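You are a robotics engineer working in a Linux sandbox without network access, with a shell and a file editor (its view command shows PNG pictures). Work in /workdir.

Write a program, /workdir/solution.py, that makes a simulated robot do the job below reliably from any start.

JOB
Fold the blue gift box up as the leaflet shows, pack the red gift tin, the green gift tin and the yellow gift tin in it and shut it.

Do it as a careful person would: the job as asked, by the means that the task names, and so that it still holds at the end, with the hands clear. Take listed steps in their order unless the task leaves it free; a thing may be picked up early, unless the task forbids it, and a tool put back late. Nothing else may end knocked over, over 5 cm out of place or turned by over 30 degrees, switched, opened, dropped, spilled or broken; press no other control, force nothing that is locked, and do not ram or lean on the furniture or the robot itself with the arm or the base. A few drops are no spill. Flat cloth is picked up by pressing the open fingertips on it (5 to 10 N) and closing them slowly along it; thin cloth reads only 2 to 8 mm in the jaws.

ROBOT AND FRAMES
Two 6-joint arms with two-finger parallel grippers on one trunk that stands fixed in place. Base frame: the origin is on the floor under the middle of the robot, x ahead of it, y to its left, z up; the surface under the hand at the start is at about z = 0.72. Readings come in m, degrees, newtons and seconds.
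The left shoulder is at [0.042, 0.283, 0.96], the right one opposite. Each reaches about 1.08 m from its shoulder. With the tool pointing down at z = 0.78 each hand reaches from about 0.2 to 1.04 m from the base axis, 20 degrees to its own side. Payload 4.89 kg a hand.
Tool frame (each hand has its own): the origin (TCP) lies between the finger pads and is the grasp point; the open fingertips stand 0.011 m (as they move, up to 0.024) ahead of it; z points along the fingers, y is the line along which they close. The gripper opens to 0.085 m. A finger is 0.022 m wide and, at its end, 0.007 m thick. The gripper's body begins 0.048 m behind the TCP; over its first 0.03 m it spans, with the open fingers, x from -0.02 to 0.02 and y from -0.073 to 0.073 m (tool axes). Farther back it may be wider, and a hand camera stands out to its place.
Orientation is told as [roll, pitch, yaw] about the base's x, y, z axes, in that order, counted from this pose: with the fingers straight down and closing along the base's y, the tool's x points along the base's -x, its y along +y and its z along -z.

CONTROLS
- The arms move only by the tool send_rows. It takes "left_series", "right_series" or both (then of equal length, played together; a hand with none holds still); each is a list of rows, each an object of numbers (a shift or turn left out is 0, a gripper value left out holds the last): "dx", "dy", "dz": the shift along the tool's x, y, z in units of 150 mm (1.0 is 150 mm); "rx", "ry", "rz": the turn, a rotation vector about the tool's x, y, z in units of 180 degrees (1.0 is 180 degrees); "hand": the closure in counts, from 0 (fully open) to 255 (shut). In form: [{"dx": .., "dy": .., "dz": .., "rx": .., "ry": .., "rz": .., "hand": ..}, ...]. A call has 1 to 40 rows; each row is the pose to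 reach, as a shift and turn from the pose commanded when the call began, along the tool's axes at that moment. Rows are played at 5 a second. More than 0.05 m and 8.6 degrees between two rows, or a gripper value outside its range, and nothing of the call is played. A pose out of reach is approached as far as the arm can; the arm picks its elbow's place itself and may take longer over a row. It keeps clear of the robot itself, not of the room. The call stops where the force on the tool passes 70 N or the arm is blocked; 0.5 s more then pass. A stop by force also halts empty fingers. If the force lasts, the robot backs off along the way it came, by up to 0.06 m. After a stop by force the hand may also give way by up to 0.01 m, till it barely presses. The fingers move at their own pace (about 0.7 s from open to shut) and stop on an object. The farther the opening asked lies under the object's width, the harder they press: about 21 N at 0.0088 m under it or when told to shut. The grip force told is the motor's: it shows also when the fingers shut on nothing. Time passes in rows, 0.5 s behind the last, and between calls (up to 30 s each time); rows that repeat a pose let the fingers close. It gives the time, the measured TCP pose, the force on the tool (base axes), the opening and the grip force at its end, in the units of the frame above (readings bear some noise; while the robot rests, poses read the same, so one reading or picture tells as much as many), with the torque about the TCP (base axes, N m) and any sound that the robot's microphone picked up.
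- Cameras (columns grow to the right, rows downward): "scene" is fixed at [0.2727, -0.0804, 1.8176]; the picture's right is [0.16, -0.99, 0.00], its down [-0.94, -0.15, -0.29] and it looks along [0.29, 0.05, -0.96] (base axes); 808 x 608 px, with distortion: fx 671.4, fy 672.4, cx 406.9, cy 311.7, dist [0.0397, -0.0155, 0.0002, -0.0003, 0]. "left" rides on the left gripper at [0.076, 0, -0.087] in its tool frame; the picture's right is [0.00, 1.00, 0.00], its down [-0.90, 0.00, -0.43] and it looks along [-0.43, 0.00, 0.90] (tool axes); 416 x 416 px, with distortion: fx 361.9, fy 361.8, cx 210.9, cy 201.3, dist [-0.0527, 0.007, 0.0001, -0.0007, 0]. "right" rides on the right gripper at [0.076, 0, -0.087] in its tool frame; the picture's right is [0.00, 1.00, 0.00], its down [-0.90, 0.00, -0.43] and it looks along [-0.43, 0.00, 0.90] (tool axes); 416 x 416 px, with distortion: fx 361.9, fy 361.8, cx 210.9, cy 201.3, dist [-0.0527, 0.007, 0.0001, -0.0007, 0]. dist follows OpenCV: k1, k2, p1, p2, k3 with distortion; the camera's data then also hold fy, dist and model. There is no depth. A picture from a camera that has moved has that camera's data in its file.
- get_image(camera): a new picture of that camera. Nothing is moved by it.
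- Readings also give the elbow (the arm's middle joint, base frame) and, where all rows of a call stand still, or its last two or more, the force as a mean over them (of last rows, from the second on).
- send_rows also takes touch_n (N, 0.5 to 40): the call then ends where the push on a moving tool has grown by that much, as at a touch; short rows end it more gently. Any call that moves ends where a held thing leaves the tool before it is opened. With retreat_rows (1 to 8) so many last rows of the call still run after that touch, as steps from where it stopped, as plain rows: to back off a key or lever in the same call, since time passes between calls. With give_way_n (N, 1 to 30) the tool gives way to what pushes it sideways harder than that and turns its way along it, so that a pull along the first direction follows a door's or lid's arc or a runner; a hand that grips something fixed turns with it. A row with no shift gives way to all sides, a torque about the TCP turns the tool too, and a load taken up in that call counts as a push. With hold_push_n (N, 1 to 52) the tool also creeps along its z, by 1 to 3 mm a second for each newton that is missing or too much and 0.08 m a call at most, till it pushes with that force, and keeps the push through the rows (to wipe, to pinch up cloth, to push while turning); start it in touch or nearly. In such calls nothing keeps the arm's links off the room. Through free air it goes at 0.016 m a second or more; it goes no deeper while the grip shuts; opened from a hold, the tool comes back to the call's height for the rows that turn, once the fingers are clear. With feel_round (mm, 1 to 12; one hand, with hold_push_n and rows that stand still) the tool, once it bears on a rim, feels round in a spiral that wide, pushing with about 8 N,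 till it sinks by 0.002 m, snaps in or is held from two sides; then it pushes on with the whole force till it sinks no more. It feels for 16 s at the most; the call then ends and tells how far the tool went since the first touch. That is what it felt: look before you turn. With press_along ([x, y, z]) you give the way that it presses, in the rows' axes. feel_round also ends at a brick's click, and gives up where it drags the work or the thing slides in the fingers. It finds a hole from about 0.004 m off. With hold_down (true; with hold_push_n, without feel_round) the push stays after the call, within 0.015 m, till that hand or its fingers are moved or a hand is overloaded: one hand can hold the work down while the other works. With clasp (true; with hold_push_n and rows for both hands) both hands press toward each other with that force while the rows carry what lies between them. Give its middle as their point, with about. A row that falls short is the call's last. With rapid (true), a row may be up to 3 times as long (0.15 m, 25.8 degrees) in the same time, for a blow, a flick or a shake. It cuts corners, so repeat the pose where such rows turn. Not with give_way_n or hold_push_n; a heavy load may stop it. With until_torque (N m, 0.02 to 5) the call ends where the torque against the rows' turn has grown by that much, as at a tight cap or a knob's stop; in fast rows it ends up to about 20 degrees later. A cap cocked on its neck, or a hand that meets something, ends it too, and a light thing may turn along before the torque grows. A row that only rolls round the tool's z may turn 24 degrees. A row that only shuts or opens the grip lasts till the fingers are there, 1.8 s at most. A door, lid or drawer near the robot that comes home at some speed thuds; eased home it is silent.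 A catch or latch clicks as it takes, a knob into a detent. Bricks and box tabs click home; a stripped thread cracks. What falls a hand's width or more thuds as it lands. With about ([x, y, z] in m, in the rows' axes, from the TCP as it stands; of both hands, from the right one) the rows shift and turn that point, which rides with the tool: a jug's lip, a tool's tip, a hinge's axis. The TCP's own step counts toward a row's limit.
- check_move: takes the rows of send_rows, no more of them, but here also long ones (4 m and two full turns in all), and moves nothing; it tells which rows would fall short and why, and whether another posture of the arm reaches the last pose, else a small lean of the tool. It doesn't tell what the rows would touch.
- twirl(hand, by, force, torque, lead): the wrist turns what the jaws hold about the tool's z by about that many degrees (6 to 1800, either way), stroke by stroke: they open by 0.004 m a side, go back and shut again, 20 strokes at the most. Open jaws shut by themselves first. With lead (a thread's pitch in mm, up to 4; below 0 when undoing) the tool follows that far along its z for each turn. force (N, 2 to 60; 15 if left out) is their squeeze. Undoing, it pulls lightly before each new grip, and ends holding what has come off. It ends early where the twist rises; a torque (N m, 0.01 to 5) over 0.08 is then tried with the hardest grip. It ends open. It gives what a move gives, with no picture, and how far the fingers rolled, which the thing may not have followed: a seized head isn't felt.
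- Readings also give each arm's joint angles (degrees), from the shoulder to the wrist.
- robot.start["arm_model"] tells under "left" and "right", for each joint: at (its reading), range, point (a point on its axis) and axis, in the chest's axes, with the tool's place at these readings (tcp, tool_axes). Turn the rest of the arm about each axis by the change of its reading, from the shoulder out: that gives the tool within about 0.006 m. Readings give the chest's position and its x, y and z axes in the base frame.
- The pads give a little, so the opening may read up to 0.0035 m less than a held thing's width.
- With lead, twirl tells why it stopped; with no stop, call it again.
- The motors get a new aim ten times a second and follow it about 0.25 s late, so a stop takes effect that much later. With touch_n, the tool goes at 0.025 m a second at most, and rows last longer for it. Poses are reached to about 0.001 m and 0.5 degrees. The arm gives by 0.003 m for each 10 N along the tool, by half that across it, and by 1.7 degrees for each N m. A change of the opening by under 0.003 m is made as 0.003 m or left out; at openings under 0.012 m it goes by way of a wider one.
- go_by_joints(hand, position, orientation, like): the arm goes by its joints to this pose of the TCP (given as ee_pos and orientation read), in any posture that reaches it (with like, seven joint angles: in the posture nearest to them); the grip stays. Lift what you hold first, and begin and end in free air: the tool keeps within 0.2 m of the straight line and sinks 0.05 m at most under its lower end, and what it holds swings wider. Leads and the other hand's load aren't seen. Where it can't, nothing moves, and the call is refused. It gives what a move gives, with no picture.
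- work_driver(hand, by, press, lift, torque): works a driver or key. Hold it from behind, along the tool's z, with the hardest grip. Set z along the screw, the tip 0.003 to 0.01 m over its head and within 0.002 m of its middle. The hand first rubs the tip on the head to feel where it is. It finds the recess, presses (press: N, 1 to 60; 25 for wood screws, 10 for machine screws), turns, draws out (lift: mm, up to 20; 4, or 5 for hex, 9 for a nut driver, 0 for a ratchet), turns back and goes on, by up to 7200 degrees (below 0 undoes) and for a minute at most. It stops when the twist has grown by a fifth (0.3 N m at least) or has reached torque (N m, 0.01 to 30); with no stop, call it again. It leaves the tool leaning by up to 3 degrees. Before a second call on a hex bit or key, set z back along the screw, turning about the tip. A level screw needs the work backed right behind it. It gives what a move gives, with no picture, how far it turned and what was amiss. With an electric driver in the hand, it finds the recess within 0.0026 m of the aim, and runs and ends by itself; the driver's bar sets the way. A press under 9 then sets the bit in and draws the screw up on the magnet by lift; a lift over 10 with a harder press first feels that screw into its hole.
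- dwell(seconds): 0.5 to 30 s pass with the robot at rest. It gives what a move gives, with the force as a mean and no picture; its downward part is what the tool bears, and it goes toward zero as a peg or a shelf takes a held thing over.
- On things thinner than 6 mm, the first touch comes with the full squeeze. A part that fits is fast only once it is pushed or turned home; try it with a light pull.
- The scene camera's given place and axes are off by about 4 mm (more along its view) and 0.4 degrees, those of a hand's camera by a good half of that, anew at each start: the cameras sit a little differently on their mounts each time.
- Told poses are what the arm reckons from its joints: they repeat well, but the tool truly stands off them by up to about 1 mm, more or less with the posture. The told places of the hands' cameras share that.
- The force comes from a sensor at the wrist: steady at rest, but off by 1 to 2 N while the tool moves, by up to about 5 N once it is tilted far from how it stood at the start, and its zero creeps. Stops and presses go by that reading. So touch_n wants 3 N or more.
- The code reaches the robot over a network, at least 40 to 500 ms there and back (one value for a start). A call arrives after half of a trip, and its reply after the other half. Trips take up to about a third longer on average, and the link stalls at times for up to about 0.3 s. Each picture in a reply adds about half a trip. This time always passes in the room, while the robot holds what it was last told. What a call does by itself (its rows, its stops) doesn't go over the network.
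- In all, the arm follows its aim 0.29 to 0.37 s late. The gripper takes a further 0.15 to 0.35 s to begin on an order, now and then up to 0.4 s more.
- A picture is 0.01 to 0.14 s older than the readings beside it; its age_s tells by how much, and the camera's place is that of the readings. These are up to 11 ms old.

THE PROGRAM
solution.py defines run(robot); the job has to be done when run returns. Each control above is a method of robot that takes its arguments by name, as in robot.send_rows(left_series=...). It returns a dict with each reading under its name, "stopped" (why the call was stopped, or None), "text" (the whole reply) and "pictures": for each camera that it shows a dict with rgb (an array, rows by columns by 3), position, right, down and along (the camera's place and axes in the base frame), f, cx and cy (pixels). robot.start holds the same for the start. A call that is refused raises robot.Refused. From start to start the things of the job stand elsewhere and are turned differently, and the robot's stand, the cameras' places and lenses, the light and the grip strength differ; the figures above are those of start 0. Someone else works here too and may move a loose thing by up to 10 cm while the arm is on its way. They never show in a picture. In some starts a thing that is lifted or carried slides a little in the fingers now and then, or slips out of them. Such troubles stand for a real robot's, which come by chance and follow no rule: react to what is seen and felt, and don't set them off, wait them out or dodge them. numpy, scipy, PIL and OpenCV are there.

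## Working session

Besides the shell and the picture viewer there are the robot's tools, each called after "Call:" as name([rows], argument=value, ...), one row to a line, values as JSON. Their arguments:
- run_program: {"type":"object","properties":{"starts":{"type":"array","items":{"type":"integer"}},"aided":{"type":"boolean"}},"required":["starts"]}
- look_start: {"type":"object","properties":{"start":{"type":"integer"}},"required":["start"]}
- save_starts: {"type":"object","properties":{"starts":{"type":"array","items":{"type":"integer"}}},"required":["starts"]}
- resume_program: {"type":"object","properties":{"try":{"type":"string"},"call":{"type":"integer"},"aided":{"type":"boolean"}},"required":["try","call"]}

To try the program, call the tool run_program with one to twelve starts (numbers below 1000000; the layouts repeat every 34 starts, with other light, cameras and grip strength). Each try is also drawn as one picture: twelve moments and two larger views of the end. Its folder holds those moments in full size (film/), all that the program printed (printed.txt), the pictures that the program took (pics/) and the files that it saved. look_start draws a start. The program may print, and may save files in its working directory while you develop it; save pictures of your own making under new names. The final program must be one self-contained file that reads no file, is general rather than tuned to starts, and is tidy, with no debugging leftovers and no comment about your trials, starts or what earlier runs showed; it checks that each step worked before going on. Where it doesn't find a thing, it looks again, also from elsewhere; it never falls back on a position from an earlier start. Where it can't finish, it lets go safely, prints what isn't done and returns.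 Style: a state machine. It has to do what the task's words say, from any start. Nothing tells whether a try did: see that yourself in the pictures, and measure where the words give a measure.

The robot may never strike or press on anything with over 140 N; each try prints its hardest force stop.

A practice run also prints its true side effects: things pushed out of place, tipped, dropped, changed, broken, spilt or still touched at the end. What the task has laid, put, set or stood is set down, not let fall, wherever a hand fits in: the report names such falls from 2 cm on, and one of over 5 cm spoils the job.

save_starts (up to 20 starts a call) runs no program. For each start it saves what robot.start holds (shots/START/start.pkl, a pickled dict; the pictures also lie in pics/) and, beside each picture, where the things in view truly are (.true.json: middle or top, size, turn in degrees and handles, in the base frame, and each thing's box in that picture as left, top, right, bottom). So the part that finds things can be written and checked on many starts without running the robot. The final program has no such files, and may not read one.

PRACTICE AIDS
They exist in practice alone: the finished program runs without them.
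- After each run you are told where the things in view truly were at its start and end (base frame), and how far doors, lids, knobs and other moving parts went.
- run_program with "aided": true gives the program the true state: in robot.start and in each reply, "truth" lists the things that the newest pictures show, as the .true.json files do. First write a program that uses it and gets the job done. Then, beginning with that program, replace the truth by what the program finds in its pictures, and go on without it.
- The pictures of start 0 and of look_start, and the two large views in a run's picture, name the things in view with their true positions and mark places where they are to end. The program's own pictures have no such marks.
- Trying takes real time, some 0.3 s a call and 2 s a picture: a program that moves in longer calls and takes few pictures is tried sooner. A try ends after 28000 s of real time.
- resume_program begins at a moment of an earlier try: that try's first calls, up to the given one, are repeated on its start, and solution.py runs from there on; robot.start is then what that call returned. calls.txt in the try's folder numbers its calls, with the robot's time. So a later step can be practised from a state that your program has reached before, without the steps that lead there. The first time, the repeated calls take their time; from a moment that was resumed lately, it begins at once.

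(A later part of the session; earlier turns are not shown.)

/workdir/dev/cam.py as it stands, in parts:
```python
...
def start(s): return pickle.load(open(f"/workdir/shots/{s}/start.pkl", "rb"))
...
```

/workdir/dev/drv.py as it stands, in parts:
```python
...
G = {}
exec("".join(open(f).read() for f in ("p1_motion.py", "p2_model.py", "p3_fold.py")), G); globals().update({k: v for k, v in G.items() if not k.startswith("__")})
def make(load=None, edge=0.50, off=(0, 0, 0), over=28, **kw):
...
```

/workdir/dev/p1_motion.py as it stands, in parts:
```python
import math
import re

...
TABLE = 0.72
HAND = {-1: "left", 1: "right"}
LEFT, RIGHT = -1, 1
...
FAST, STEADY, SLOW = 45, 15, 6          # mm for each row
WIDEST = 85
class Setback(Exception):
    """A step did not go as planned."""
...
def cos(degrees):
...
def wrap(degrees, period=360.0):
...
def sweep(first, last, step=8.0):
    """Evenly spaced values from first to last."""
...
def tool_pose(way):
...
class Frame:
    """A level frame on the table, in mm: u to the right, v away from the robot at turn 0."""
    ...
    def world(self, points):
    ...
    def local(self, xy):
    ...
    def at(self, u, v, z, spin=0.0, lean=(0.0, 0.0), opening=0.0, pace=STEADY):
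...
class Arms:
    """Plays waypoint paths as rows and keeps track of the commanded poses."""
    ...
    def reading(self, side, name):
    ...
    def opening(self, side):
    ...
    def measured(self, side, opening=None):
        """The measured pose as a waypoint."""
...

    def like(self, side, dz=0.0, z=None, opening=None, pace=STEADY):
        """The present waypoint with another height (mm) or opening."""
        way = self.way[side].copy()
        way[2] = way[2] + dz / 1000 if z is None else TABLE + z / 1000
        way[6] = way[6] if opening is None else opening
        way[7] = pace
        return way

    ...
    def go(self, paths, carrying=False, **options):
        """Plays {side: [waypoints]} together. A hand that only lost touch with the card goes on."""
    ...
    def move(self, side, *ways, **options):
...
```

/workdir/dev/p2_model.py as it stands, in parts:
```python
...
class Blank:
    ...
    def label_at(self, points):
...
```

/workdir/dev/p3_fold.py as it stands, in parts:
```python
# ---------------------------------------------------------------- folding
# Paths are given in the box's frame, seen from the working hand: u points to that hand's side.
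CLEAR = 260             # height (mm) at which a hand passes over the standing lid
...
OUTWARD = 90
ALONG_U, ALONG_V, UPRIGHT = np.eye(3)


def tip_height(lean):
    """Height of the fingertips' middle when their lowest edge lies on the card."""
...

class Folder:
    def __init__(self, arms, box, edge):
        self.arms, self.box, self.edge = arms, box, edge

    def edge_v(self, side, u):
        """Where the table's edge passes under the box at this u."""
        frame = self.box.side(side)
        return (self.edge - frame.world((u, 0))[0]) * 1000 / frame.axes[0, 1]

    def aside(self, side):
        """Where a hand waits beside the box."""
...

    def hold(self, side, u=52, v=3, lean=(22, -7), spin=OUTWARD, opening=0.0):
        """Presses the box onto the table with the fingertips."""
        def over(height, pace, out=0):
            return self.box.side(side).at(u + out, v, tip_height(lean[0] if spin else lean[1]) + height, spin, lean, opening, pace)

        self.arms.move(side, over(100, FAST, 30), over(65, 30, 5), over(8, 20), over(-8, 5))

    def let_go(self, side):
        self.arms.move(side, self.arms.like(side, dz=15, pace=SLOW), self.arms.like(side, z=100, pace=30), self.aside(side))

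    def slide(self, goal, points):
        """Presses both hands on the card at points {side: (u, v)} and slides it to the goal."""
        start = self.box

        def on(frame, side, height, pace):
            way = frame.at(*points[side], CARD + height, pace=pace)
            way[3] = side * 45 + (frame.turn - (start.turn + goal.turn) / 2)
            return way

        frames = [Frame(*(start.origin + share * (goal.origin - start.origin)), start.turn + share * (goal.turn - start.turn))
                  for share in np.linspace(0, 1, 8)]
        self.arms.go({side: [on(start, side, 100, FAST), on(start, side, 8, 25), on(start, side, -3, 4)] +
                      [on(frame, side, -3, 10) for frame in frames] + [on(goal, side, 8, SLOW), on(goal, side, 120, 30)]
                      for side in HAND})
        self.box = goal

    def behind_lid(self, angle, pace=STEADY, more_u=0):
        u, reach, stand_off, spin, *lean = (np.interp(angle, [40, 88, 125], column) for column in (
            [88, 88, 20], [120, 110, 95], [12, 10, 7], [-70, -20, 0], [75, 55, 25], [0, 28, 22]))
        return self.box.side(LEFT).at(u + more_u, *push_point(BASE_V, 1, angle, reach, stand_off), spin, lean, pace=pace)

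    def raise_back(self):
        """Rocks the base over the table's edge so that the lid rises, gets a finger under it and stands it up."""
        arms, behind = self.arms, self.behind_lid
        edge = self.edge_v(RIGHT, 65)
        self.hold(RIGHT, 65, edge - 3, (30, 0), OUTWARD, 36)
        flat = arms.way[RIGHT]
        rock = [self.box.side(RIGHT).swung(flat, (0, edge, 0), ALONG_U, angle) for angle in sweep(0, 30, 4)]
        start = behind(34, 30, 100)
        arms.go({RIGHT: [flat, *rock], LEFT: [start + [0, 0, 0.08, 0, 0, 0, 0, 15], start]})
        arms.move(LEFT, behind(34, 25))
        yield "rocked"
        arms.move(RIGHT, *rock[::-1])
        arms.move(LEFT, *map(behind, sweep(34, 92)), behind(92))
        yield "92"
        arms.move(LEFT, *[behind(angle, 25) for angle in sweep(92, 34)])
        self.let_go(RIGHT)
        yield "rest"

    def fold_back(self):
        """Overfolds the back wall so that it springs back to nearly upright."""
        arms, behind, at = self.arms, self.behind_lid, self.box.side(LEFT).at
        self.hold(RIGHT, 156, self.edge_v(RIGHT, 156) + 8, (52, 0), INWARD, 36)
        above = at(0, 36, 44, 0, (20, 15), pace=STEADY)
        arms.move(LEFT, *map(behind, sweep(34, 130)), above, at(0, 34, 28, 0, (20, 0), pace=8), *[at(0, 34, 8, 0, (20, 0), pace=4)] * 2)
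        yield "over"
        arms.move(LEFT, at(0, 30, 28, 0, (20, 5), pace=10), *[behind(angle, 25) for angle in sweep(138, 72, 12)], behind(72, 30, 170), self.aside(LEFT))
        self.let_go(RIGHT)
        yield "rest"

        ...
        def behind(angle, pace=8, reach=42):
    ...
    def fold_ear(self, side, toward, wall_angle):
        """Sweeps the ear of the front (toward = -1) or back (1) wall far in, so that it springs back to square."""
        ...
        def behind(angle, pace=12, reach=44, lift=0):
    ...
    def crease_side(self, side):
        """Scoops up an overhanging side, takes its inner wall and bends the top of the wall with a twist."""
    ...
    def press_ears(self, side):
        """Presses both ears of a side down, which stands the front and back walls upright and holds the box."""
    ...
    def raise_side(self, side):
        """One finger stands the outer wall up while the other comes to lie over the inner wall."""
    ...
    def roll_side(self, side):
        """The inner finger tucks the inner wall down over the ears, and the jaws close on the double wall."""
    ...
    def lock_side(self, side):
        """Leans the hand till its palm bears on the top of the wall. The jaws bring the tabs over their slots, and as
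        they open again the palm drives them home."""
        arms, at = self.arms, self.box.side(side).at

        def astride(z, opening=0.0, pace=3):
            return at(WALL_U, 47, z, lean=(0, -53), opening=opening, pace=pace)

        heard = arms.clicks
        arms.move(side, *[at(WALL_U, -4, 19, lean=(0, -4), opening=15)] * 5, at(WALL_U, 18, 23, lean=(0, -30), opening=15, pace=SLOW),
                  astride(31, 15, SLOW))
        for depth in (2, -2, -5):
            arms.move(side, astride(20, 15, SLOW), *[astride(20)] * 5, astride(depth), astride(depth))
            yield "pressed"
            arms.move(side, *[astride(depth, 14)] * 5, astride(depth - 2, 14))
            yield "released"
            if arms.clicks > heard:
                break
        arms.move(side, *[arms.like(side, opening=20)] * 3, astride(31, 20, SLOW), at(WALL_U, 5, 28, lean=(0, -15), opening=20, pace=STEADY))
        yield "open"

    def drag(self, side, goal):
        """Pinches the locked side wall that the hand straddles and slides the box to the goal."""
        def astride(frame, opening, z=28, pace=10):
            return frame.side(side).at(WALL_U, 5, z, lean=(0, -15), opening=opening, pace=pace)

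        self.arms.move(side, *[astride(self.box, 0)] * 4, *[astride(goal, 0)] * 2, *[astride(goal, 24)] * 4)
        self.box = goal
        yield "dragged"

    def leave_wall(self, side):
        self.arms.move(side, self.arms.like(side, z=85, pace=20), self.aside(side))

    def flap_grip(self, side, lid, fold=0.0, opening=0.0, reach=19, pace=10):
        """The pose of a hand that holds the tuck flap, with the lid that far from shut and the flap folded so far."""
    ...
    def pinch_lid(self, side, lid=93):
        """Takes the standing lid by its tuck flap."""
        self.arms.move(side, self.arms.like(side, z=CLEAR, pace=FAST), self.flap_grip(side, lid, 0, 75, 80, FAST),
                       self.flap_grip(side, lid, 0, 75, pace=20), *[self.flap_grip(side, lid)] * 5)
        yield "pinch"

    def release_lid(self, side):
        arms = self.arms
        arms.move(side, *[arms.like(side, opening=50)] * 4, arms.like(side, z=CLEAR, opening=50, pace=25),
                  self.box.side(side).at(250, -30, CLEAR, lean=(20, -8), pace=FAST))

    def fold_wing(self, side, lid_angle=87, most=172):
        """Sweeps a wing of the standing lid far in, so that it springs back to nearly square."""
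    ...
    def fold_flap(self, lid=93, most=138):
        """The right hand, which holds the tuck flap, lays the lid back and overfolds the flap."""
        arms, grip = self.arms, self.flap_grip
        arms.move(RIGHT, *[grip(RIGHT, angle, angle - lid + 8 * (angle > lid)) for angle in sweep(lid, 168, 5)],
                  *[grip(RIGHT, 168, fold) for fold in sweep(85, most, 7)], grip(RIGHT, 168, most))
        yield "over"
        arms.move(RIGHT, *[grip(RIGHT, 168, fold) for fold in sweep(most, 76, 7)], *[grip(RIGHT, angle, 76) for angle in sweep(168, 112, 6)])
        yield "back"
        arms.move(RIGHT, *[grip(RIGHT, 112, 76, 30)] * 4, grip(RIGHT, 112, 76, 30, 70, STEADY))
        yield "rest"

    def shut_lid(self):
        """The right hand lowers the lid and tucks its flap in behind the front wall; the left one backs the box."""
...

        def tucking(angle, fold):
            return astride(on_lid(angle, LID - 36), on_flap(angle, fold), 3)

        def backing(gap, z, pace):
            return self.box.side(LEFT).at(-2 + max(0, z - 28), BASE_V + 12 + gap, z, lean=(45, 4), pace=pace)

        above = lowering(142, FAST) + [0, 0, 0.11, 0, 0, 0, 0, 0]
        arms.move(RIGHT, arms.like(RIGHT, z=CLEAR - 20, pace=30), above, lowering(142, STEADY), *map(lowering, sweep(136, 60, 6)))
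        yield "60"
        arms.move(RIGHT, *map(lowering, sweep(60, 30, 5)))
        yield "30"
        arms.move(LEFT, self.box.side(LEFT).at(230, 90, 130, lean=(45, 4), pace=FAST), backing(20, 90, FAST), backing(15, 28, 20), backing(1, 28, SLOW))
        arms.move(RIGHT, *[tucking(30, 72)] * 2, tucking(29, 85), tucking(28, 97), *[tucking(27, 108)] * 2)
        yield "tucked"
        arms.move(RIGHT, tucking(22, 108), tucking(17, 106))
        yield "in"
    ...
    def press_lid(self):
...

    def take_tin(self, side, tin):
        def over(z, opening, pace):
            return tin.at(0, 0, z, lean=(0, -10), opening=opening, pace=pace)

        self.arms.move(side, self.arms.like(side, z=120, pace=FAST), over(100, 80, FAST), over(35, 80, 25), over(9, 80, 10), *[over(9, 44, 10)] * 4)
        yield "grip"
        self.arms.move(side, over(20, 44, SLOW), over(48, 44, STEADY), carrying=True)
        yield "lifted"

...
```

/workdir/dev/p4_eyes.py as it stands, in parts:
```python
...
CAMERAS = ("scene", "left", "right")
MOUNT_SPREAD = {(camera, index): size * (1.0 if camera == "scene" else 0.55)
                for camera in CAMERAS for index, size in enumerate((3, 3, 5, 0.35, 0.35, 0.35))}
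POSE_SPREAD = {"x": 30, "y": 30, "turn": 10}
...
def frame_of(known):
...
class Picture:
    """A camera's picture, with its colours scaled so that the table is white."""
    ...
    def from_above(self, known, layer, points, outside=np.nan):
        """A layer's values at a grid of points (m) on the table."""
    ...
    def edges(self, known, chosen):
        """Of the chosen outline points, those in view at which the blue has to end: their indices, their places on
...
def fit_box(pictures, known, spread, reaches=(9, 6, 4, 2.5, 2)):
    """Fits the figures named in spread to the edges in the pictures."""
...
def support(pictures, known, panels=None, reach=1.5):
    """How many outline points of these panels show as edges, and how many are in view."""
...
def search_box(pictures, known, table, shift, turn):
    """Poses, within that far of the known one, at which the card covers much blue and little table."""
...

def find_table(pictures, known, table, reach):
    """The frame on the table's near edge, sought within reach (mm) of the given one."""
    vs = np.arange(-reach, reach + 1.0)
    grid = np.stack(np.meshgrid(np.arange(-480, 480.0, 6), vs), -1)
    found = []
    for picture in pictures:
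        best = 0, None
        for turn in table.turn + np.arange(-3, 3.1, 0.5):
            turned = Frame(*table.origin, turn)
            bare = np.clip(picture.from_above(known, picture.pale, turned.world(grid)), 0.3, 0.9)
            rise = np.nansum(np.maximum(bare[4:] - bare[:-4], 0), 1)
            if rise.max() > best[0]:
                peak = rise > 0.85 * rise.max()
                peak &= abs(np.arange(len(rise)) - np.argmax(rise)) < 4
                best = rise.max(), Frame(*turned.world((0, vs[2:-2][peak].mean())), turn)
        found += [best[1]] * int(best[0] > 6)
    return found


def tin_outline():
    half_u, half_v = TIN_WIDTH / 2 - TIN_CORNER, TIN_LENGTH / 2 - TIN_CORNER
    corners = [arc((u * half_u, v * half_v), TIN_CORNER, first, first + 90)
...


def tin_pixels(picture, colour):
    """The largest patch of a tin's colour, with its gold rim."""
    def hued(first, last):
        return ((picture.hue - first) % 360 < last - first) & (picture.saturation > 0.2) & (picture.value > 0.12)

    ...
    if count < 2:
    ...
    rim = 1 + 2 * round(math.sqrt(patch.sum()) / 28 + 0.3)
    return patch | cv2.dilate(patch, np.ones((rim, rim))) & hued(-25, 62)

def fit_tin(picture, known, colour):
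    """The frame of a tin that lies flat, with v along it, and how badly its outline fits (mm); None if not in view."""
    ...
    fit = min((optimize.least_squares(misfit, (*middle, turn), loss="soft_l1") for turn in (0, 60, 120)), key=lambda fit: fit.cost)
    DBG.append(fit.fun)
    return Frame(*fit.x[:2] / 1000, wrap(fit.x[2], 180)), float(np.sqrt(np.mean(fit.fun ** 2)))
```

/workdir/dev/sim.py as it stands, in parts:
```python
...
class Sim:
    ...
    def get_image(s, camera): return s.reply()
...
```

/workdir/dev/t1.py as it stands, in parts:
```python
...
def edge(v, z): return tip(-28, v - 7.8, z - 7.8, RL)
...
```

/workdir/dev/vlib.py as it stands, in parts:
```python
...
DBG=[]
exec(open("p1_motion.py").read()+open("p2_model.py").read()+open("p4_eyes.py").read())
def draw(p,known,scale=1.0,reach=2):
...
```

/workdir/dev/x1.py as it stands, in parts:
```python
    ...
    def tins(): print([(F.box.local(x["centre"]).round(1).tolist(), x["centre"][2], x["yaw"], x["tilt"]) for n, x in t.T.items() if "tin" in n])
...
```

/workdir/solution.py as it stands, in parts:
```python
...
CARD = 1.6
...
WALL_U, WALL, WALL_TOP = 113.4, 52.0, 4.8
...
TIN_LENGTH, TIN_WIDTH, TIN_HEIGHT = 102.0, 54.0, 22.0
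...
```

View /workdir/v/a.png

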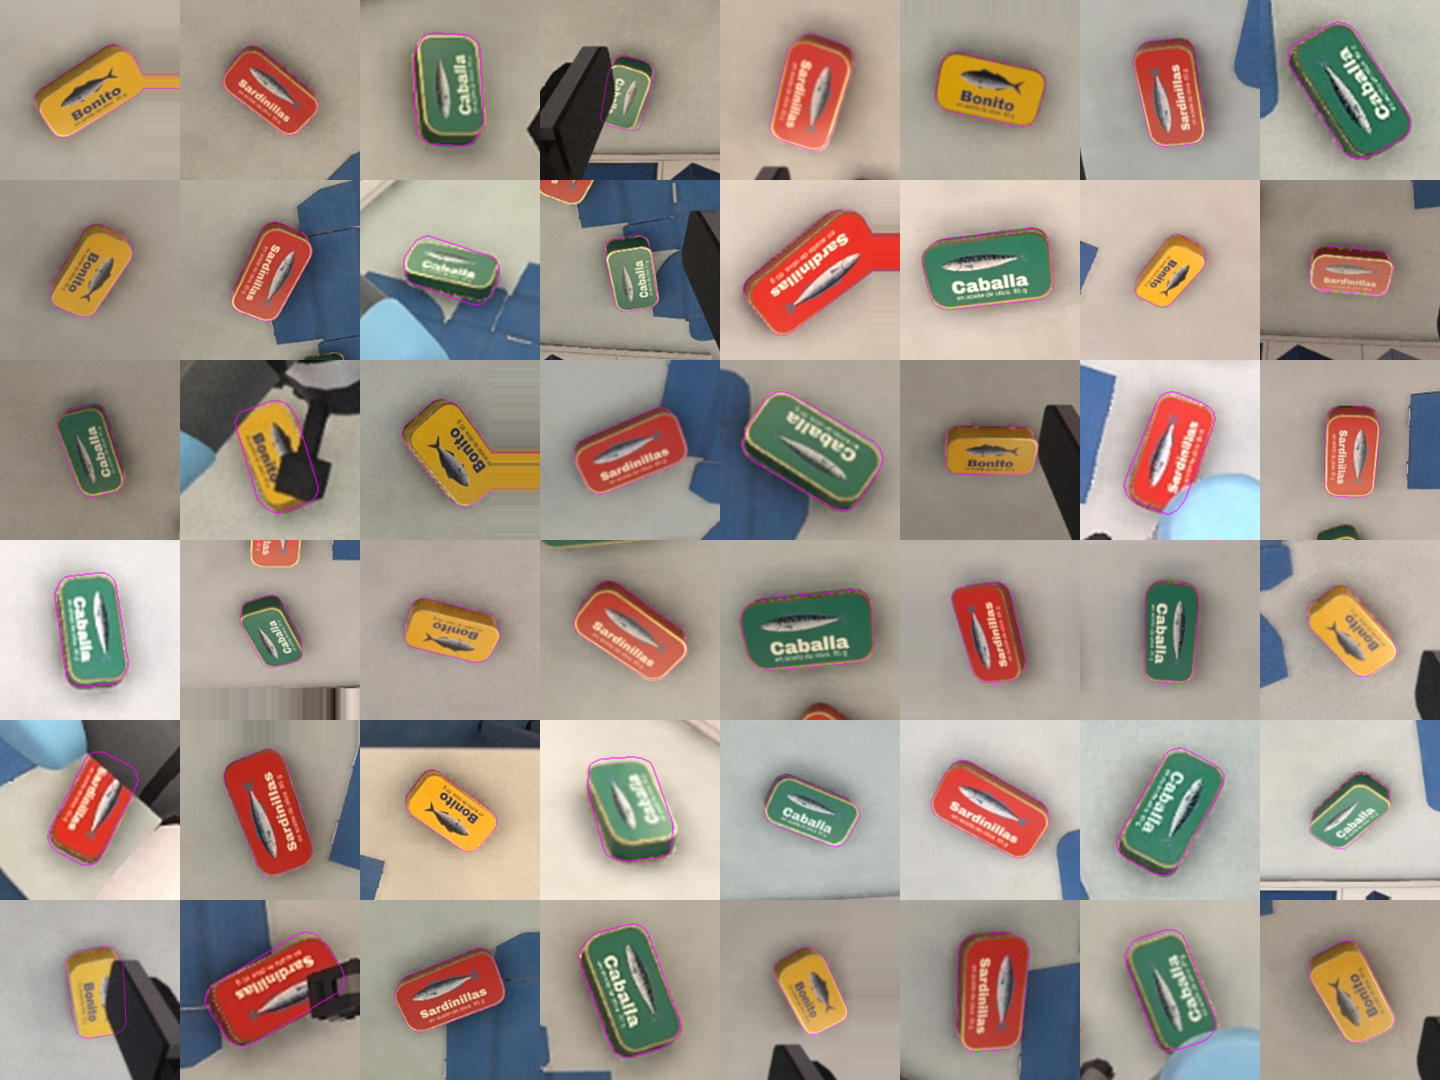

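```bash
cd /workdir/dev; mkdir -p old; cp p?_*.py x0.py old/; python - <<'EOF'
import re
s=open("p4_eyes.py").read()
s=s.replace('''        return ((picture.hue - first) % 360 < last - first) & (picture.saturation > 0.2) & (picture.value > 0.12)''',
'''        return (((picture.hue - first) % 360 < last - first) & (picture.saturation > 0.2)
                & (picture.saturation * picture.value > 0.05))''').replace("hued(-25, 62)","hued(-25, 185)").replace("    DBG.append(fit.fun)\n","")
old=s[s.index("def find_table"):s.index("def tin_outline")]
new='''def scan_crease(pictures, known, name, first, last, reach):
    """The angle of a crease at which the panels that it carries show the most edges."""
    carried = [name]
    for other, panel in BLANK.panels.items():
        carried += [other] * (panel.parent in carried)
    angles = sweep(first, last, 2 if "flap" in carried[1:] else 4)
    return angles[np.argmax([support(pictures, {**known, name: angle}, carried, reach)[0] for angle in angles])]


def find_edge(picture, known, table, reach):
    """The frame on the table's near edge, sought within reach (mm) of the given one; None if it is not in view."""
    vs = np.arange(-reach, reach + 1.0)
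    grid = np.stack(np.meshgrid(np.arange(-480, 480.0, 6), vs), -1)
    most, found = 6, None
    for turn in table.turn + np.arange(-3, 3.1, 0.5):
        turned = Frame(*table.origin, turn)
        pale = np.clip(picture.from_above(known, picture.pale, turned.world(grid)), 0.3, 0.9)
        rise = np.nansum(np.maximum(pale[4:] - pale[:-4], 0), 1)
        if rise.max() > most:
            peak = (rise > 0.85 * rise.max()) & (abs(np.arange(len(rise)) - np.argmax(rise)) < 4)
            most, found = rise.max(), Frame(*turned.world((0, vs[2:-2][peak].mean())), turn)
    return found


'''
s=s.replace(old,new); open("p4_eyes.py","w").write(s)

s=open("p3_fold.py").read()
s=re.sub(r'\n *yield "[^"]*"','',s)
old=s[s.index("class Folder"):s.index("    def hold")]
s=s.replace(old,'''class Moves:
    """The strokes of the job, for the box and the table's edge as they were last seen."""

    def __init__(self, arms):
        self.arms, self.box, self.table = arms, None, None

    def edge_v(self, side, u):
        """Where the table's edge passes under the box at this u."""
        return -self.table.local(self.box.side(side).world((u, 0)))[1] / cos(self.box.turn - self.table.turn)

    def watch(self, side):
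        """Where a hand waits, with the whole box in its camera's view."""
        return self.box.side(side).at(195, -60, 285, lean=(16, -11), pace=FAST)

    def overlook(self, side, u=330, v=20, spin=0):
        """A pose high over the table."""
        return self.table.side(side).at(u, v, 330, spin, (10, -4), pace=FAST)

''')
s=s.replace("self.aside(","self.watch(")
old=s[s.index("    def slide"):s.index("    def behind_lid")]
s=s.replace(old,'''    def slide(self, side, frames, v):
        """Presses both fingertips on the base at v and slides the box through these frames."""
        def on(frame, height, pace):
            return frame.at(0, v, tip_height(10) + height, lean=(0, -10), opening=64, pace=pace)

        self.arms.move(side, on(frames[0], 270, FAST), on(frames[0], 70, FAST), on(frames[0], 10, 20), on(frames[0], -6, 4),
                       *[on(frame, -6, STEADY) for frame in frames], on(frames[-1], -6, STEADY),
                       on(frames[-1], 8, SLOW), on(frames[-1], 130, 30))

''')
old=s[s.index("    def drag"):s.index("    def leave_wall")]
s=s.replace(old,"")
s=s.replace('''        self.let_go(RIGHT)

    def fold_back''','''        self.let_go(RIGHT)

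    def fold_back''')
old=s[s.index("    def take_tin"):]
s=s.replace(old,'''    def over_tin(self, frame, z, opening=GRIP, pace=STEADY):
        return frame.at(0, 0, z, lean=(0, -10), opening=opening, pace=pace)

    def take_tin(self, side, tin):
        arms, over = self.arms, self.over_tin
        arms.move(side, over(tin, 34, 74, 25))
        arms.move(side, over(tin, 9, 74, SLOW), touch_n=8)
        arms.move(side, *[over(tin, 9)] * 4)
        if abs(arms.opening(side) - TIN_WIDTH) > 4:
            raise Setback("the jaws missed the tin")
        arms.move(side, over(tin, 18, pace=SLOW), *[over(tin, CARRY)] * 2, carrying=True)

    def set_down(self, side, place, floor=0.0):
        """Lowers the tin from over its place till it lies on the floor there, and lets go of it."""
        arms, over = self.arms, self.over_tin
        arms.move(side, over(place, floor + 8, pace=4), carrying=True)
        arms.move(side, *[over(place, floor + 8, 61)] * 4, over(place, 30, 61, 8), over(place, 120, 61, 25))

    def carry_to_box(self, side, place):
        def beside(u, v, z, pace):
            return self.box.side(side).at(u, v, z, lean=(0, -10), opening=GRIP, pace=pace)

        self.arms.move(side, beside(285, -10, CARRY, 30), beside(215, -5, CARRY, 25), beside(175, 0, 76, 25),
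                       self.over_tin(place, 76, pace=25), self.over_tin(place, 22), carrying=True)
''')
s=s.replace("ALONG_U, ALONG_V, UPRIGHT = np.eye(3)\n","GRIP = TIN_WIDTH - 10   # opening asked on a tin\nCARRY = 40              # height of the fingertips at which a held tin passes over the others\n")
s=s.replace("# ---------------------------------------------------------------- folding","\n\n# ---------------------------------------------------------------- the strokes")
open("p3_fold.py","w").write(s)
EOF
cat > p5_job.py <<'EOF'


# ---------------------------------------------------------------- the job

FOLDING_V, PACKING_V = 24, 90           # how far the base's middle lies from the table's edge (mm)
PLACES = {"red": -45, "green": 45, "yellow": 0}
EARS = {(side, toward): f"{HAND[side]} {wall} ear" for side in HAND for toward, wall in ((-1, "front"), (1, "back"))}
MOST_VISITS = 9


class Job:
    """A state machine: each state does one step, checks it and returns the state that is to follow."""

    def __init__(self, robot):
        self.robot, self.arms = robot, Arms(robot)
        self.moves = Moves(self.arms)
        self.known = dict.fromkeys(BLANK.panels, 0.0)
        self.pictures = [Picture(camera, robot.start["pictures"][camera]) for camera in CAMERAS]
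        self.tins, self.packed, self.locked = {}, [], []
        self.calibrated, self.taken_from, self.after_slide = False, None, None

    def run(self):
        state, visits = self.survey, collections.Counter()
        while state:
            visits[state] += 1
            try:
                if visits[state] > MOST_VISITS:
                    self.back_off()
                    print("Not done:", self.left_to_do())
                    return
                state = state()
            except (Setback, self.robot.Refused) as trouble:
                print(f"{state.__name__}: {trouble}")
                self.back_off()
        print("Done: the box is folded, packed and shut.")

    def left_to_do(self):
        steps = ["folding the box"] * (len(self.locked) < 2)
        return ", ".join(steps + [f"packing the {colour} tin" for colour in PLACES if colour not in self.packed] + ["shutting the lid"])

    def back_off(self):
        """Draws both hands back along their fingers; a held tin goes back to where it was taken from."""
        arms, moves = self.arms, self.moves
        for side in HAND:
            try:
                arms.resume(side)
                if self.taken_from and self.taken_from[0] == side and abs(arms.opening(side) - TIN_WIDTH) < 4:
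                    place = self.taken_from[1]
                    arms.move(side, arms.like(side, z=80), moves.over_tin(place, 80, pace=25), moves.over_tin(place, 25))
                    moves.set_down(side, place)
                way = arms.like(side, opening=min(arms.opening(side) + 12, WIDEST))
                if way[2] < TABLE + CLEAR / 1000:
                    drawn = way.copy()
                    drawn[:3] -= 0.12 * tool_pose(way)[1][:, 2]
                    arms.move(side, *[way] * 4, drawn)
                    arms.move(side, arms.like(side, z=CLEAR + 20, pace=FAST))
            except (Setback, self.robot.Refused) as trouble:
                print(f"backing off: {trouble}")
        self.taken_from, self.pictures = None, None

    # ---- looking

    def look(self, pose=None, cameras=CAMERAS):
        if pose:
            self.arms.go({side: [pose(side)] * 2 for side in HAND})
            for side in HAND:
                self.arms.resume(side)
        self.pictures = [Picture(camera, self.robot.get_image(camera=camera)["pictures"][camera]) for camera in cameras]
        return self.pictures

    def viewpoints(self):
        """Ever other poses from which to look for a thing."""
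        return [lambda side, view=view: self.moves.overlook(side, *view)
                for view in ((330, 20, 0), (430, 60, 30), (220, 170, 0), (330, 250, 100))]

    def believe(self, known):
        self.known, self.moves.box = known, frame_of(known)

    def follow(self, expected=None, ranges=None):
        """Looks at the box and updates its pose and its creases; those in ranges may lie anywhere in them."""
        known = {**self.known, **(expected or {})}
        spread = {**POSE_SPREAD, **{name: 4 for name in list(BLANK.panels)[1:]}}
        for side in self.locked:
            spread.update({name: 0.7 for name in BLANK.panels if name.startswith(HAND[side]) and "wing" not in name})
        if not self.calibrated:
            spread = {**POSE_SPREAD, **MOUNT_SPREAD}

        def settle(trial):
            for scan_reach, reaches in ((4, (7, 4, 3)), (2, (3, 2, 2))):
                for name, (first, last) in (ranges or {}).items():
                    trial = {**trial, name: scan_crease(pictures, trial, name, first, last, scan_reach)}
                trial = fit_box(pictures, trial, spread, reaches)
            return trial

        for pose in (self.moves.watch, *self.viewpoints()[:2]):
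            pictures = self.look(pose)
            elsewhere = search_box(pictures, known, self.moves.table, 130, 42)[:2]
            trials = [known] + [trial for trial in elsewhere
                                if max(abs(wrap(trial[name] - known[name])) for name in POSE_SPREAD) > 7]
            best = max(map(settle, trials), key=lambda trial: support(pictures, trial)[0])
            found, in_view = support(pictures, best)
            if found > max(100, 0.3 * in_view):
                return self.believe(best)
        raise Setback("the box is not to be seen")

    def sight_tin(self, colour, worst=2.5):
        """A tin's frame from the newest picture that shows it best; None where none shows it well."""
        fits = [fit for picture in self.pictures if (fit := fit_tin(picture, self.known, colour))]
        frame, misfit = min(fits, key=lambda fit: fit[1], default=(None, math.inf))
        return frame if misfit < worst else None

    def find_tin(self, colour):
        for pose in [None] * bool(self.pictures) + self.viewpoints():
            if pose:
                self.look(pose)
            if tin := self.sight_tin(colour):
                return tin
        raise Setback(f"the {colour} tin is not to be seen")

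    # ---- getting the blank ready

    def survey(self):
        """Finds the table's edge and the blank."""
        moves = self.moves
        moves.table = moves.table or find_edge(self.look(cameras=["scene"])[0], {}, Frame(0.55, 0, 0), 220)
        if not moves.table:
            self.arms.go({side: [Frame(0.5, 0, 0).side(side).at(450, 0, 330, pace=FAST)] for side in HAND})
            return self.survey
        middle = dict(zip(POSE_SPREAD, (*moves.table.world((0, 200)) * 1000, 0)))
        for pose in self.viewpoints():
            pictures = self.look(pose)
            fits = [fit_box(pictures, trial, {**POSE_SPREAD, **MOUNT_SPREAD}, (12, 9, 6, 4, 2.5, 2))
                    for trial in search_box(pictures, {**self.known, **middle}, moves.table, 300, 180)]
            best = max(fits, key=lambda trial: support(pictures, trial)[0])
            found, in_view = support(pictures, best)
            if found > max(200, 0.45 * in_view):
                self.believe(best)
                self.measure_edge(pictures)
                return self.clear_tins
        raise Setback("the blank is not to be seen")

    def measure_edge(self, pictures):
        """The table's front face can only make its edge seem nearer, so the farther sightings count."""
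        table = self.moves.table
        found = [edge for picture in pictures if (edge := find_edge(picture, self.known, table, 25))]
        if found:
            v = np.percentile([table.local(edge.origin)[1] for edge in found], 70)
            self.moves.table = Frame(*table.world((0, v)), np.median([edge.turn for edge in found]))

    def slide_path(self, goal_v):
        """The v at which the base is pressed, and the frames through which the box goes: it turns near the edge."""
        table, box = self.moves.table, self.moves.box
        press = 45 if self.known["back"] < 20 else 5
        (u, v), turn = table.local(box.world((0, press))), wrap(box.turn - table.turn)
        turning_v = 120 if abs(turn) > 45 else min(max(v, goal_v + press), 120)
        corners = np.array([(u, v, turn), (u, turning_v, turn), (0, turning_v, 0), (0, goal_v + press, 0)])
        frames = []
        for first, last in zip(corners, corners[1:]):
            for u, v, turn in np.linspace(first, last, math.ceil(np.abs((last - first) / (30, 30, 7.5)).max()) + 1)[1:]:
                pressed = Frame(*table.world((u, v)), table.turn + turn)
                frames.append(Frame(*pressed.world((0, -press)), pressed.turn))
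        return press, [Frame(*box.origin, table.turn + corners[0, 2])] + frames

    def room_for_tins(self):
        """Points on the table, and for each how far a tin there would stay from the box's way and the hands' work."""
        grid = np.stack(np.meshgrid(np.arange(-650, 651.0, 5), np.arange(0, 501.0, 5)), -1)
        points = self.moves.table.world(grid)
        taken = (abs(grid[..., 0]) < 225) & (grid[..., 1] < 330)
        for frame in self.slide_path(FOLDING_V)[1]:
            taken |= BLANK.label_at(frame.local(points)) >= 0
        return points, 5 * cv2.distanceTransform(np.uint8(~taken), cv2.DIST_L2, 5) - 70

    def parking_place(self, colour, points, room):
        """The nearest place on bare table that is clear of the box's way and of the other tins."""
        tin = self.tins[colour]
        bare = np.any([picture.from_above(self.known, picture.bare, points, 0) > 0.5 for picture in self.pictures], 0)
        for other in self.tins.values():
            bare |= np.linalg.norm(points - other.origin, axis=-1) < 0.085
        bare |= BLANK.label_at(self.moves.box.local(points)) >= 0
        bare = cv2.morphologyEx(np.uint8(bare), cv2.MORPH_CLOSE, np.ones((3, 3)))
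        margin = 5 * cv2.distanceTransform(np.pad(bare, 1), cv2.DIST_L2, 5)[1:-1, 1:-1]
        apart = np.min([np.linalg.norm(points - other.origin, axis=-1) for name, other in self.tins.items() if name != colour], 0)
        u, v = np.moveaxis(self.moves.table.local(points), -1, 0)
        lack = [20 - room, 75 - margin, 140 - 1000 * apart, v - 320, abs(u) - 500]
        cost = 1000 * np.linalg.norm(points - tin.origin, axis=-1) + 20 * np.maximum(lack, 0).sum(0)
        cost[u * self.moves.table.local(tin.origin)[0] < 0] = np.inf
        return Frame(*points.reshape(-1, 2)[cost.argmin()], tin.turn)

    def clear_tins(self):
        """Moves one tin at a time out of the blank's way."""
        self.tins = {colour: self.find_tin(colour) for colour in PLACES if colour not in self.packed}
        points, room = self.room_for_tins()
        for colour, tin in self.tins.items():
            if room.flat[np.linalg.norm(points - tin.origin, axis=-1).argmin()] < 0:
                place = self.parking_place(colour, points, room)
                side = self.pick(colour)
                place.turn = self.tins[colour].turn
                self.arms.move(side, self.moves.over_tin(place, CARRY, pace=25), self.moves.over_tin(place, 20), carrying=True)
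                self.moves.set_down(side, place)
                self.taken_from = None
                self.look(self.viewpoints()[0])
                return self.clear_tins
        self.after_slide = FOLDING_V, self.calibrate
        return self.slide

    def in_place(self, goal_v, slack=5):
        table, box = self.moves.table, self.moves.box
        u, v = table.local(box.origin)
        return abs(u) < 5 * slack and abs(v - goal_v) < slack and abs(wrap(box.turn - table.turn)) < slack / 2

    def slide(self):
        """Slides the box to its place at the table's edge."""
        goal_v, following = self.after_slide
        if not self.pictures:
            self.follow()
        press, frames = self.slide_path(goal_v)
        turn, u = wrap(frames[0].turn - self.moves.table.turn), self.moves.table.local(frames[0].origin)[0]
        side = int(math.copysign(1, turn if abs(turn) > 100 else u))
        self.arms.go({-side: [self.moves.overlook(-side, 330 if abs(u) < 30 else 470)],
                      side: [self.moves.overlook(side, 200)]})
        self.moves.slide(side, frames, press)
        self.believe({**self.known, **dict(zip(POSE_SPREAD, (*frames[-1].origin * 1000, frames[-1].turn)))})
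        self.follow()
        return following if self.in_place(goal_v) else self.slide

    def ready(self, goal_v, state, slack=7):
        """Whether the box lies where a state needs it; if not, the slide that mends it leads back to that state."""
        if not self.pictures:
            self.follow()
        self.after_slide = goal_v, state
        return self.in_place(goal_v, slack)

    def calibrate(self):
        """Fits the cameras' mounts to views of the flat blank from three sides."""
        pictures = self.pictures or self.look(self.moves.watch)
        for u, v, spin in ((210, 80, 85), (160, 190, 160)):
            pictures = pictures + self.look(lambda side: self.moves.box.side(side).at(u, v, 240, spin, pace=FAST), HAND.values())
        self.believe(fit_box(pictures, self.known, {**POSE_SPREAD, **MOUNT_SPREAD}, (5, 3, 2, 2)))
        self.measure_edge(pictures[3:])
        self.calibrated = True
        self.follow()
        return self.raise_back

    # ---- folding

    def raise_back(self):
        if not self.ready(FOLDING_V, self.raise_back):
            return self.slide
        if self.known["back"] < 30:
            self.moves.raise_back()
            self.follow({"back": 46}, {"back": (0, 70)})
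            return self.raise_back
        return self.fold_back

    def fold_back(self):
        if not self.ready(FOLDING_V, self.fold_back):
            return self.slide
        self.moves.fold_back()
        self.follow({"back": 80}, {"back": (0, 100)})
        return self.fold_front if self.known["back"] > 68 else self.raise_back

    def fold_front(self):
        if not self.ready(FOLDING_V, self.fold_front):
            return self.slide
        self.moves.fold_front()
        self.follow({"front": 80}, {"front": (0, 100)})
        return self.fold_ears if self.known["front"] > 64 else self.fold_front

    def fold_ears(self):
        if not self.ready(FOLDING_V, self.fold_ears):
            return self.slide
        due = [ear for ear, name in EARS.items() if self.known[name] < 55]
        if not due:
            return self.fold_side
        for side in sorted({side for side, _ in due}):
            self.moves.hold(-side)
            for toward in (-1, 1):
                if (side, toward) in due:
                    self.moves.fold_ear(side, toward, self.known["back" if toward > 0 else "front"])
            self.arms.move(side, self.moves.watch(side))
            self.moves.let_go(-side)
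        self.follow({EARS[ear]: 77 for ear in due}, {"back": (56, 96), **{EARS[ear]: (0, 110) for ear in due}})
        return self.fold_ears

    def fold_side(self):
        """Rolls one double wall over its ears till its tabs click."""
        if not self.ready(FOLDING_V, self.fold_side):
            return self.slide
        moves, side = self.moves, LEFT if self.locked else RIGHT
        outer, top, inner = (f"{HAND[side]} {part}" for part in ("outer", "top", "inner"))
        moves.hold(-side)
        if self.known[inner] < 35:
            moves.crease_side(side)
        moves.raise_side(side)
        if not self.locked:
            self.arms.move(-side, self.arms.like(-side, z=100))
            moves.press_ears(-side)
        moves.roll_side(side)
        if not self.locked:
            self.arms.move(-side, self.arms.like(-side, z=100))
            moves.hold(-side)
        clicked = moves.lock_side(side)
        moves.leave_wall(side)
        moves.let_go(-side)
        square = {name: 90 for name in (outer, top, inner, EARS[side, -1], EARS[side, 1])}
        if not clicked:
            self.follow({outer: 50, top: 35, inner: 70}, {outer: (0, 90), inner: (0, 100)})
            return self.fold_side
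        self.locked.append(side)
        self.follow({**square, "front": 88, "back": 88})
        return self.pack if len(self.locked) == 2 else self.fold_side

    # ---- packing

    def pick(self, colour):
        """Takes a tin with the hand on its side, after a last look from close by."""
        tin = self.tins[colour]
        side = RIGHT if self.moves.table.local(tin.origin)[0] > 0 else LEFT
        self.arms.move(side, self.moves.over_tin(tin, 230, 74, FAST))
        for _ in range(4):
            self.arms.move(side, *[self.moves.over_tin(tin, 110, 74, FAST)] * 2)
            self.look(cameras=[HAND[side]])
            aimed, tin = tin, self.sight_tin(colour)
            if not tin:
                break
            tin.turn = aimed.turn + wrap(tin.turn - aimed.turn, 180)
            if np.linalg.norm(tin.origin - aimed.origin) < 0.015:
                self.tins[colour], self.taken_from = tin, (side, tin)
                self.moves.take_tin(side, tin)
                self.look(cameras=[HAND[side]])
                return side
        raise Setback(f"the {colour} tin is no longer where it was")

    def lies_in_box(self, colour):
        tin = self.sight_tin(colour, 4)
        if tin:
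            u, v = self.moves.box.local(tin.origin)
            return abs(u) < 80 and -7 < v < 14 and abs(wrap(tin.turn - self.moves.box.turn, 180)) < 10

    def pack(self):
        """Lays the next tin in the box; the last one goes between the others."""
        if not self.ready(PACKING_V, self.pack, 12):
            return self.slide
        moves, colour = self.moves, list(PLACES)[len(self.packed)]
        self.tins[colour] = self.find_tin(colour)
        if len(self.packed) == 2:
            moves.spread(RIGHT)
            self.arms.move(RIGHT, moves.watch(RIGHT))
        side = self.pick(colour)
        place = Frame(*moves.box.world((PLACES[colour], 4)), moves.box.turn)
        moves.carry_to_box(side, place)
        self.look(cameras=[HAND[side]])
        moves.set_down(side, place, CARD)
        self.taken_from = None
        self.follow()
        if self.lies_in_box(colour):
            self.packed.append(colour)
        return self.fold_wings if len(self.packed) == len(PLACES) else self.pack

    # ---- shutting

    def lid_angle(self):
        """How far the lid stands from shut."""
        return 180 - self.known["back"] - self.known["lid"]

    def fold_wings(self):
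        if not self.ready(PACKING_V, self.fold_wings, 25):
            return self.slide
        due = [side for side in (RIGHT, LEFT) if self.known[f"{HAND[side]} wing"] < 82]
        if not due:
            return self.fold_flap
        for side in due:
            self.moves.pinch_lid(-side, self.lid_angle())
            self.moves.fold_wing(side, 180 - self.lid_angle())
            self.arms.move(side, self.moves.watch(side))
            self.moves.release_lid(-side)
        wings = [f"{HAND[side]} wing" for side in due]
        self.follow(dict.fromkeys(wings, 90), dict.fromkeys(wings, (0, 130)))
        return self.fold_wings

    def fold_flap(self):
        if not self.ready(PACKING_V, self.fold_flap, 25):
            return self.slide
        self.moves.pinch_lid(RIGHT, self.lid_angle())
        self.moves.fold_flap(self.lid_angle())
        self.follow({"lid": -35, "flap": 75}, {"lid": (-70, 20), "flap": (0, 110)})
        return self.shut if self.known["flap"] > 58 else self.fold_flap

    def shut(self):
        if not self.ready(PACKING_V, self.shut, 25):
            return self.slide
        self.moves.shut_lid()
        self.moves.press_lid()
        self.follow({"lid": 90, "flap": 90, "back": 90}, {"lid": (-40, 92)})
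        return None if self.lid_angle() < 3 else self.shut


def run(robot):
    Job(robot).run()
EOF
python - <<'EOF'
s=open("p1_motion.py").read()
s=s.replace("import math\n","import collections\nimport math\n")
s=s.replace('''    def like(self''','''    def resume(self, side):
        """Takes a hand's pose anew from the readings if it has come to differ from the commanded one."""
        way = self.measured(side, self.way[side][6])
        if np.linalg.norm(way[:3] - self.way[side][:3]) > 0.003 and np.linalg.norm(self.reading(side, "force")) < 6:
            self.way[side] = way

    def like(self''')
open("p1_motion.py","w").write(s)
s=open("p3_fold.py").read()
s=s.replace('''at(WALL_U, 5, 28, lean=(0, -15), opening=20, pace=STEADY))
''','''at(WALL_U, 5, 28, lean=(0, -15), opening=20, pace=STEADY))
        return arms.clicks > heard
''')
s=s.replace('''        arms.go({RIGHT: [flat, *rock], LEFT: [start + [0, 0, 0.08, 0, 0, 0, 0, 15], start]})''','''        arms.go({RIGHT: [flat, *rock], LEFT: [start + [0, 0, 0.08, 0, 0, 0, 0, 15], start]})''')
s=s.replace('''sweep(92, 34)])
''','''sweep(92, 34)], behind(34, 30, 170), self.watch(LEFT))
''')
s=s.replace('''        arms.move(LEFT, *map(behind, sweep(34, 130)), above,''','''        arms.move(LEFT, behind(34, FAST, 170), behind(34, 30), *map(behind, sweep(34, 130)), above,''')
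s=s.replace('''behind(75, STEADY, 100), self.watch(LEFT))
''','''behind(75, STEADY, 100), self.watch(LEFT))
        self.let_go(RIGHT)
''')
s=s.replace('''arms.like(side, z=CLEAR, opening=50, pace=25),
                  self.box.side(side).at(250, -30, CLEAR, lean=(20, -8), pace=FAST))''','''arms.like(side, z=CLEAR, opening=50, pace=25), self.watch(side))''')
s=s.replace("self.arms.like(side, z=CLEAR, pace=FAST), self.flap_grip(side, lid, 0, 75, 80, FAST)","self.flap_grip(side, lid, 0, 75, 80, FAST)")
s=s.replace("grip(RIGHT, 112, 76, 30, 70, STEADY))","grip(RIGHT, 112, 76, 30, 70, STEADY))\n        arms.move(RIGHT, arms.like(RIGHT, z=CLEAR, pace=30))")
s=s.replace("arms.like(RIGHT, z=CLEAR - 20, pace=30), above","above")
open("p3_fold.py","w").write(s)
EOF
grep -n "def raise_back" -A32 p3_fold.py; grep -n "def get_image" -B2 -A12 sim.py; grep -n "def __init__" -A6 sim.py | head -30
```

```text
66:    def raise_back(self):
67-        """Rocks the base over the table's edge so that the lid rises, gets a finger under it and stands it up."""
68-        arms, behind = self.arms, self.behind_lid
69-        edge = self.edge_v(RIGHT, 65)
70-        self.hold(RIGHT, 65, edge - 3, (30, 0), OUTWARD, 36)
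71-        flat = arms.way[RIGHT]
72-        rock = [self.box.side(RIGHT).swung(flat, (0, edge, 0), ALONG_U, angle) for angle in sweep(0, 30, 4)]
73-        start = behind(34, 30, 100)
74-        arms.go({RIGHT: [flat, *rock], LEFT: [start + [0, 0, 0.08, 0, 0, 0, 0, 15], start]})
75-        arms.move(LEFT, behind(34, 25))
76-        arms.move(RIGHT, *rock[::-1])
77-        arms.move(LEFT, *map(behind, sweep(34, 92)), behind(92))
78-        arms.move(LEFT, *[behind(angle, 25) for angle in sweep(92, 34)], behind(34, 30, 170), self.watch(LEFT))
79-        self.let_go(RIGHT)
80-
81-    def fold_back(self):
82-        """Overfolds the back wall so that it springs back to nearly upright."""
83-        arms, behind, at = self.arms, self.behind_lid, self.box.side(LEFT).at
84-        self.hold(RIGHT, 156, self.edge_v(RIGHT, 156) + 8, (52, 0), INWARD, 36)
85-        above = at(0, 36, 44, 0, (20, 15), pace=STEADY)
86-        arms.move(LEFT, behind(34, FAST, 170), behind(34, 30), *map(behind, sweep(34, 130)), above, at(0, 34, 28, 0, (20, 0), pace=8), *[at(0, 34, 8, 0, (20, 0), pace=4)] * 2)
87-        arms.move(LEFT, at(0, 30, 28, 0, (20, 5), pace=10), *[behind(angle, 25) for angle in sweep(138, 72, 12)], behind(72, 30, 170), self.watch(LEFT))
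88-        self.let_go(RIGHT)
89-
90-    def fold_front(self):
91-        """Lifts the overhanging front wall from below and overfolds it."""
92-        def tip(v, z, lean=33, pace=STEADY):
93-            return self.box.side(LEFT).at(65, v - 11 * cos(lean), z - 11 * sin(lean), lean=(10, -lean), pace=pace)
94-
95-        def behind(angle, pace=8, reach=42):
96-            return tip(*push_point(-BASE_V, -1, angle, reach, CARD / 2), np.interp(angle, [70, 130], [33, 18]), pace)
97-
98-        self.hold(RIGHT, 55, 12, (14, -16), 0)
187-        s.advance(0.5); return s.reply(stop)
188-    def dwell(s, seconds): s.advance(min(seconds, 1)); return s.reply()
189:    def get_image(s, camera): return s.reply()
190-    def report(s, tag=""):
191-        b = s.truth()[0]; A = {n: round(a) for n, a in s.angles().items()}; old = getattr(s, "old", {}); now = dict(A, x=round(b["centre"][0] * 1000), y=round(b["centre"][1] * 1000), yaw=round(b["yaw"]), tilt=round(b["tilt"]), lock="".join(k for k, v in s.lock.items() if v)); s.old = now
192-        print(f"[{tag} {s.d.time:.0f}s]", " ".join(f"{k}={v}" for k, v in now.items() if v != old.get(k, 0)), "|", " ".join(f"{k}={v:.1f}" for k, v in s.touch.items() if v > 0.05 and not (k.endswith("pad>base") and v < 30)))
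193-        if s.near: print("   near", {k: (round(v[0] * 1000), *v[1:]) if v != -1 else "!" for k, v in s.near.items()})
194-        for h in HANDS:
195-            r = s.qr[h]
196-            if r[0, 0] < 900 and ((r[0] - AM[h]["rng"][:, 0] < 10).any() or (AM[h]["rng"][:, 1] - r[1] < 10).any() or r[0, 4] < 15 or r[1, 4] > 165): print("   joints", h, r.round().astype(int).tolist())
197-        s.clear()
198-    def snap(s, tag="", az=-120, el=25, dist=0.75, at=(0, 0, 50), fov=0.55, n=(400, 300), arms=False):
199-        b = s.d.body("base"); R = b.xmat.reshape(3, 3); B = Rot.from_euler("z", np.arctan2(R[1, 0], R[0, 0])).as_matrix()
200-        tgt = np.array([*b.xpos[:2], 0.72]) + B @ np.array(at) / 1000; a, e = np.radians([az, el])
201-        fw = -B @ np.array([np.cos(a) * np.cos(e), np.sin(a) * np.cos(e), np.sin(e)]); rt = np.cross(fw, [0, 0, 1]); rt /= np.linalg.norm(rt); dn = np.cross(fw, rt)
92:    def __init__(s, edge=0.52, c=(0.54, 0.03), yaw=-90, tins={}, moment=0.45, keep=0.55, dens=0.45, mu=0.37, angles=None):
93-        s.m = m = mujoco.MjModel.from_xml_string(build(edge, c, yaw, tins, dens, mu)); s.d = d = mujoco.MjData(m); s.edge = edge; s.tins = list(tins)
94-        s.names = list(LEN); s.jid = np.array([m.joint(n).id for n in LEN]); s.qa = m.jnt_qposadr[s.jid]; s.da = m.jnt_dofadr[s.jid]
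95-        s.My = np.array([LEN[n] for n in LEN]) / 1000 * moment; s.keep = keep; s.peak = np.full(16, 0.087); s.rest = np.zeros(16); s.lock = dict(l=False, r=False)
96-        m.dof_damping[s.da] = s.My * 0.02; m.dof_frictionloss[s.da] = s.My * 0.15; m.dof_solimp[s.da] = [0.999, 0.9999, 0.001, 0.5, 2]
97-        for n, a in (angles or {}).items():
98-            i = s.names.index(n); s.peak[i] = abs(np.radians(a)) / keep + 0.087; s.rest[i] = np.radians(a); d.qpos[s.qa[i]] = s.rest[i]
```

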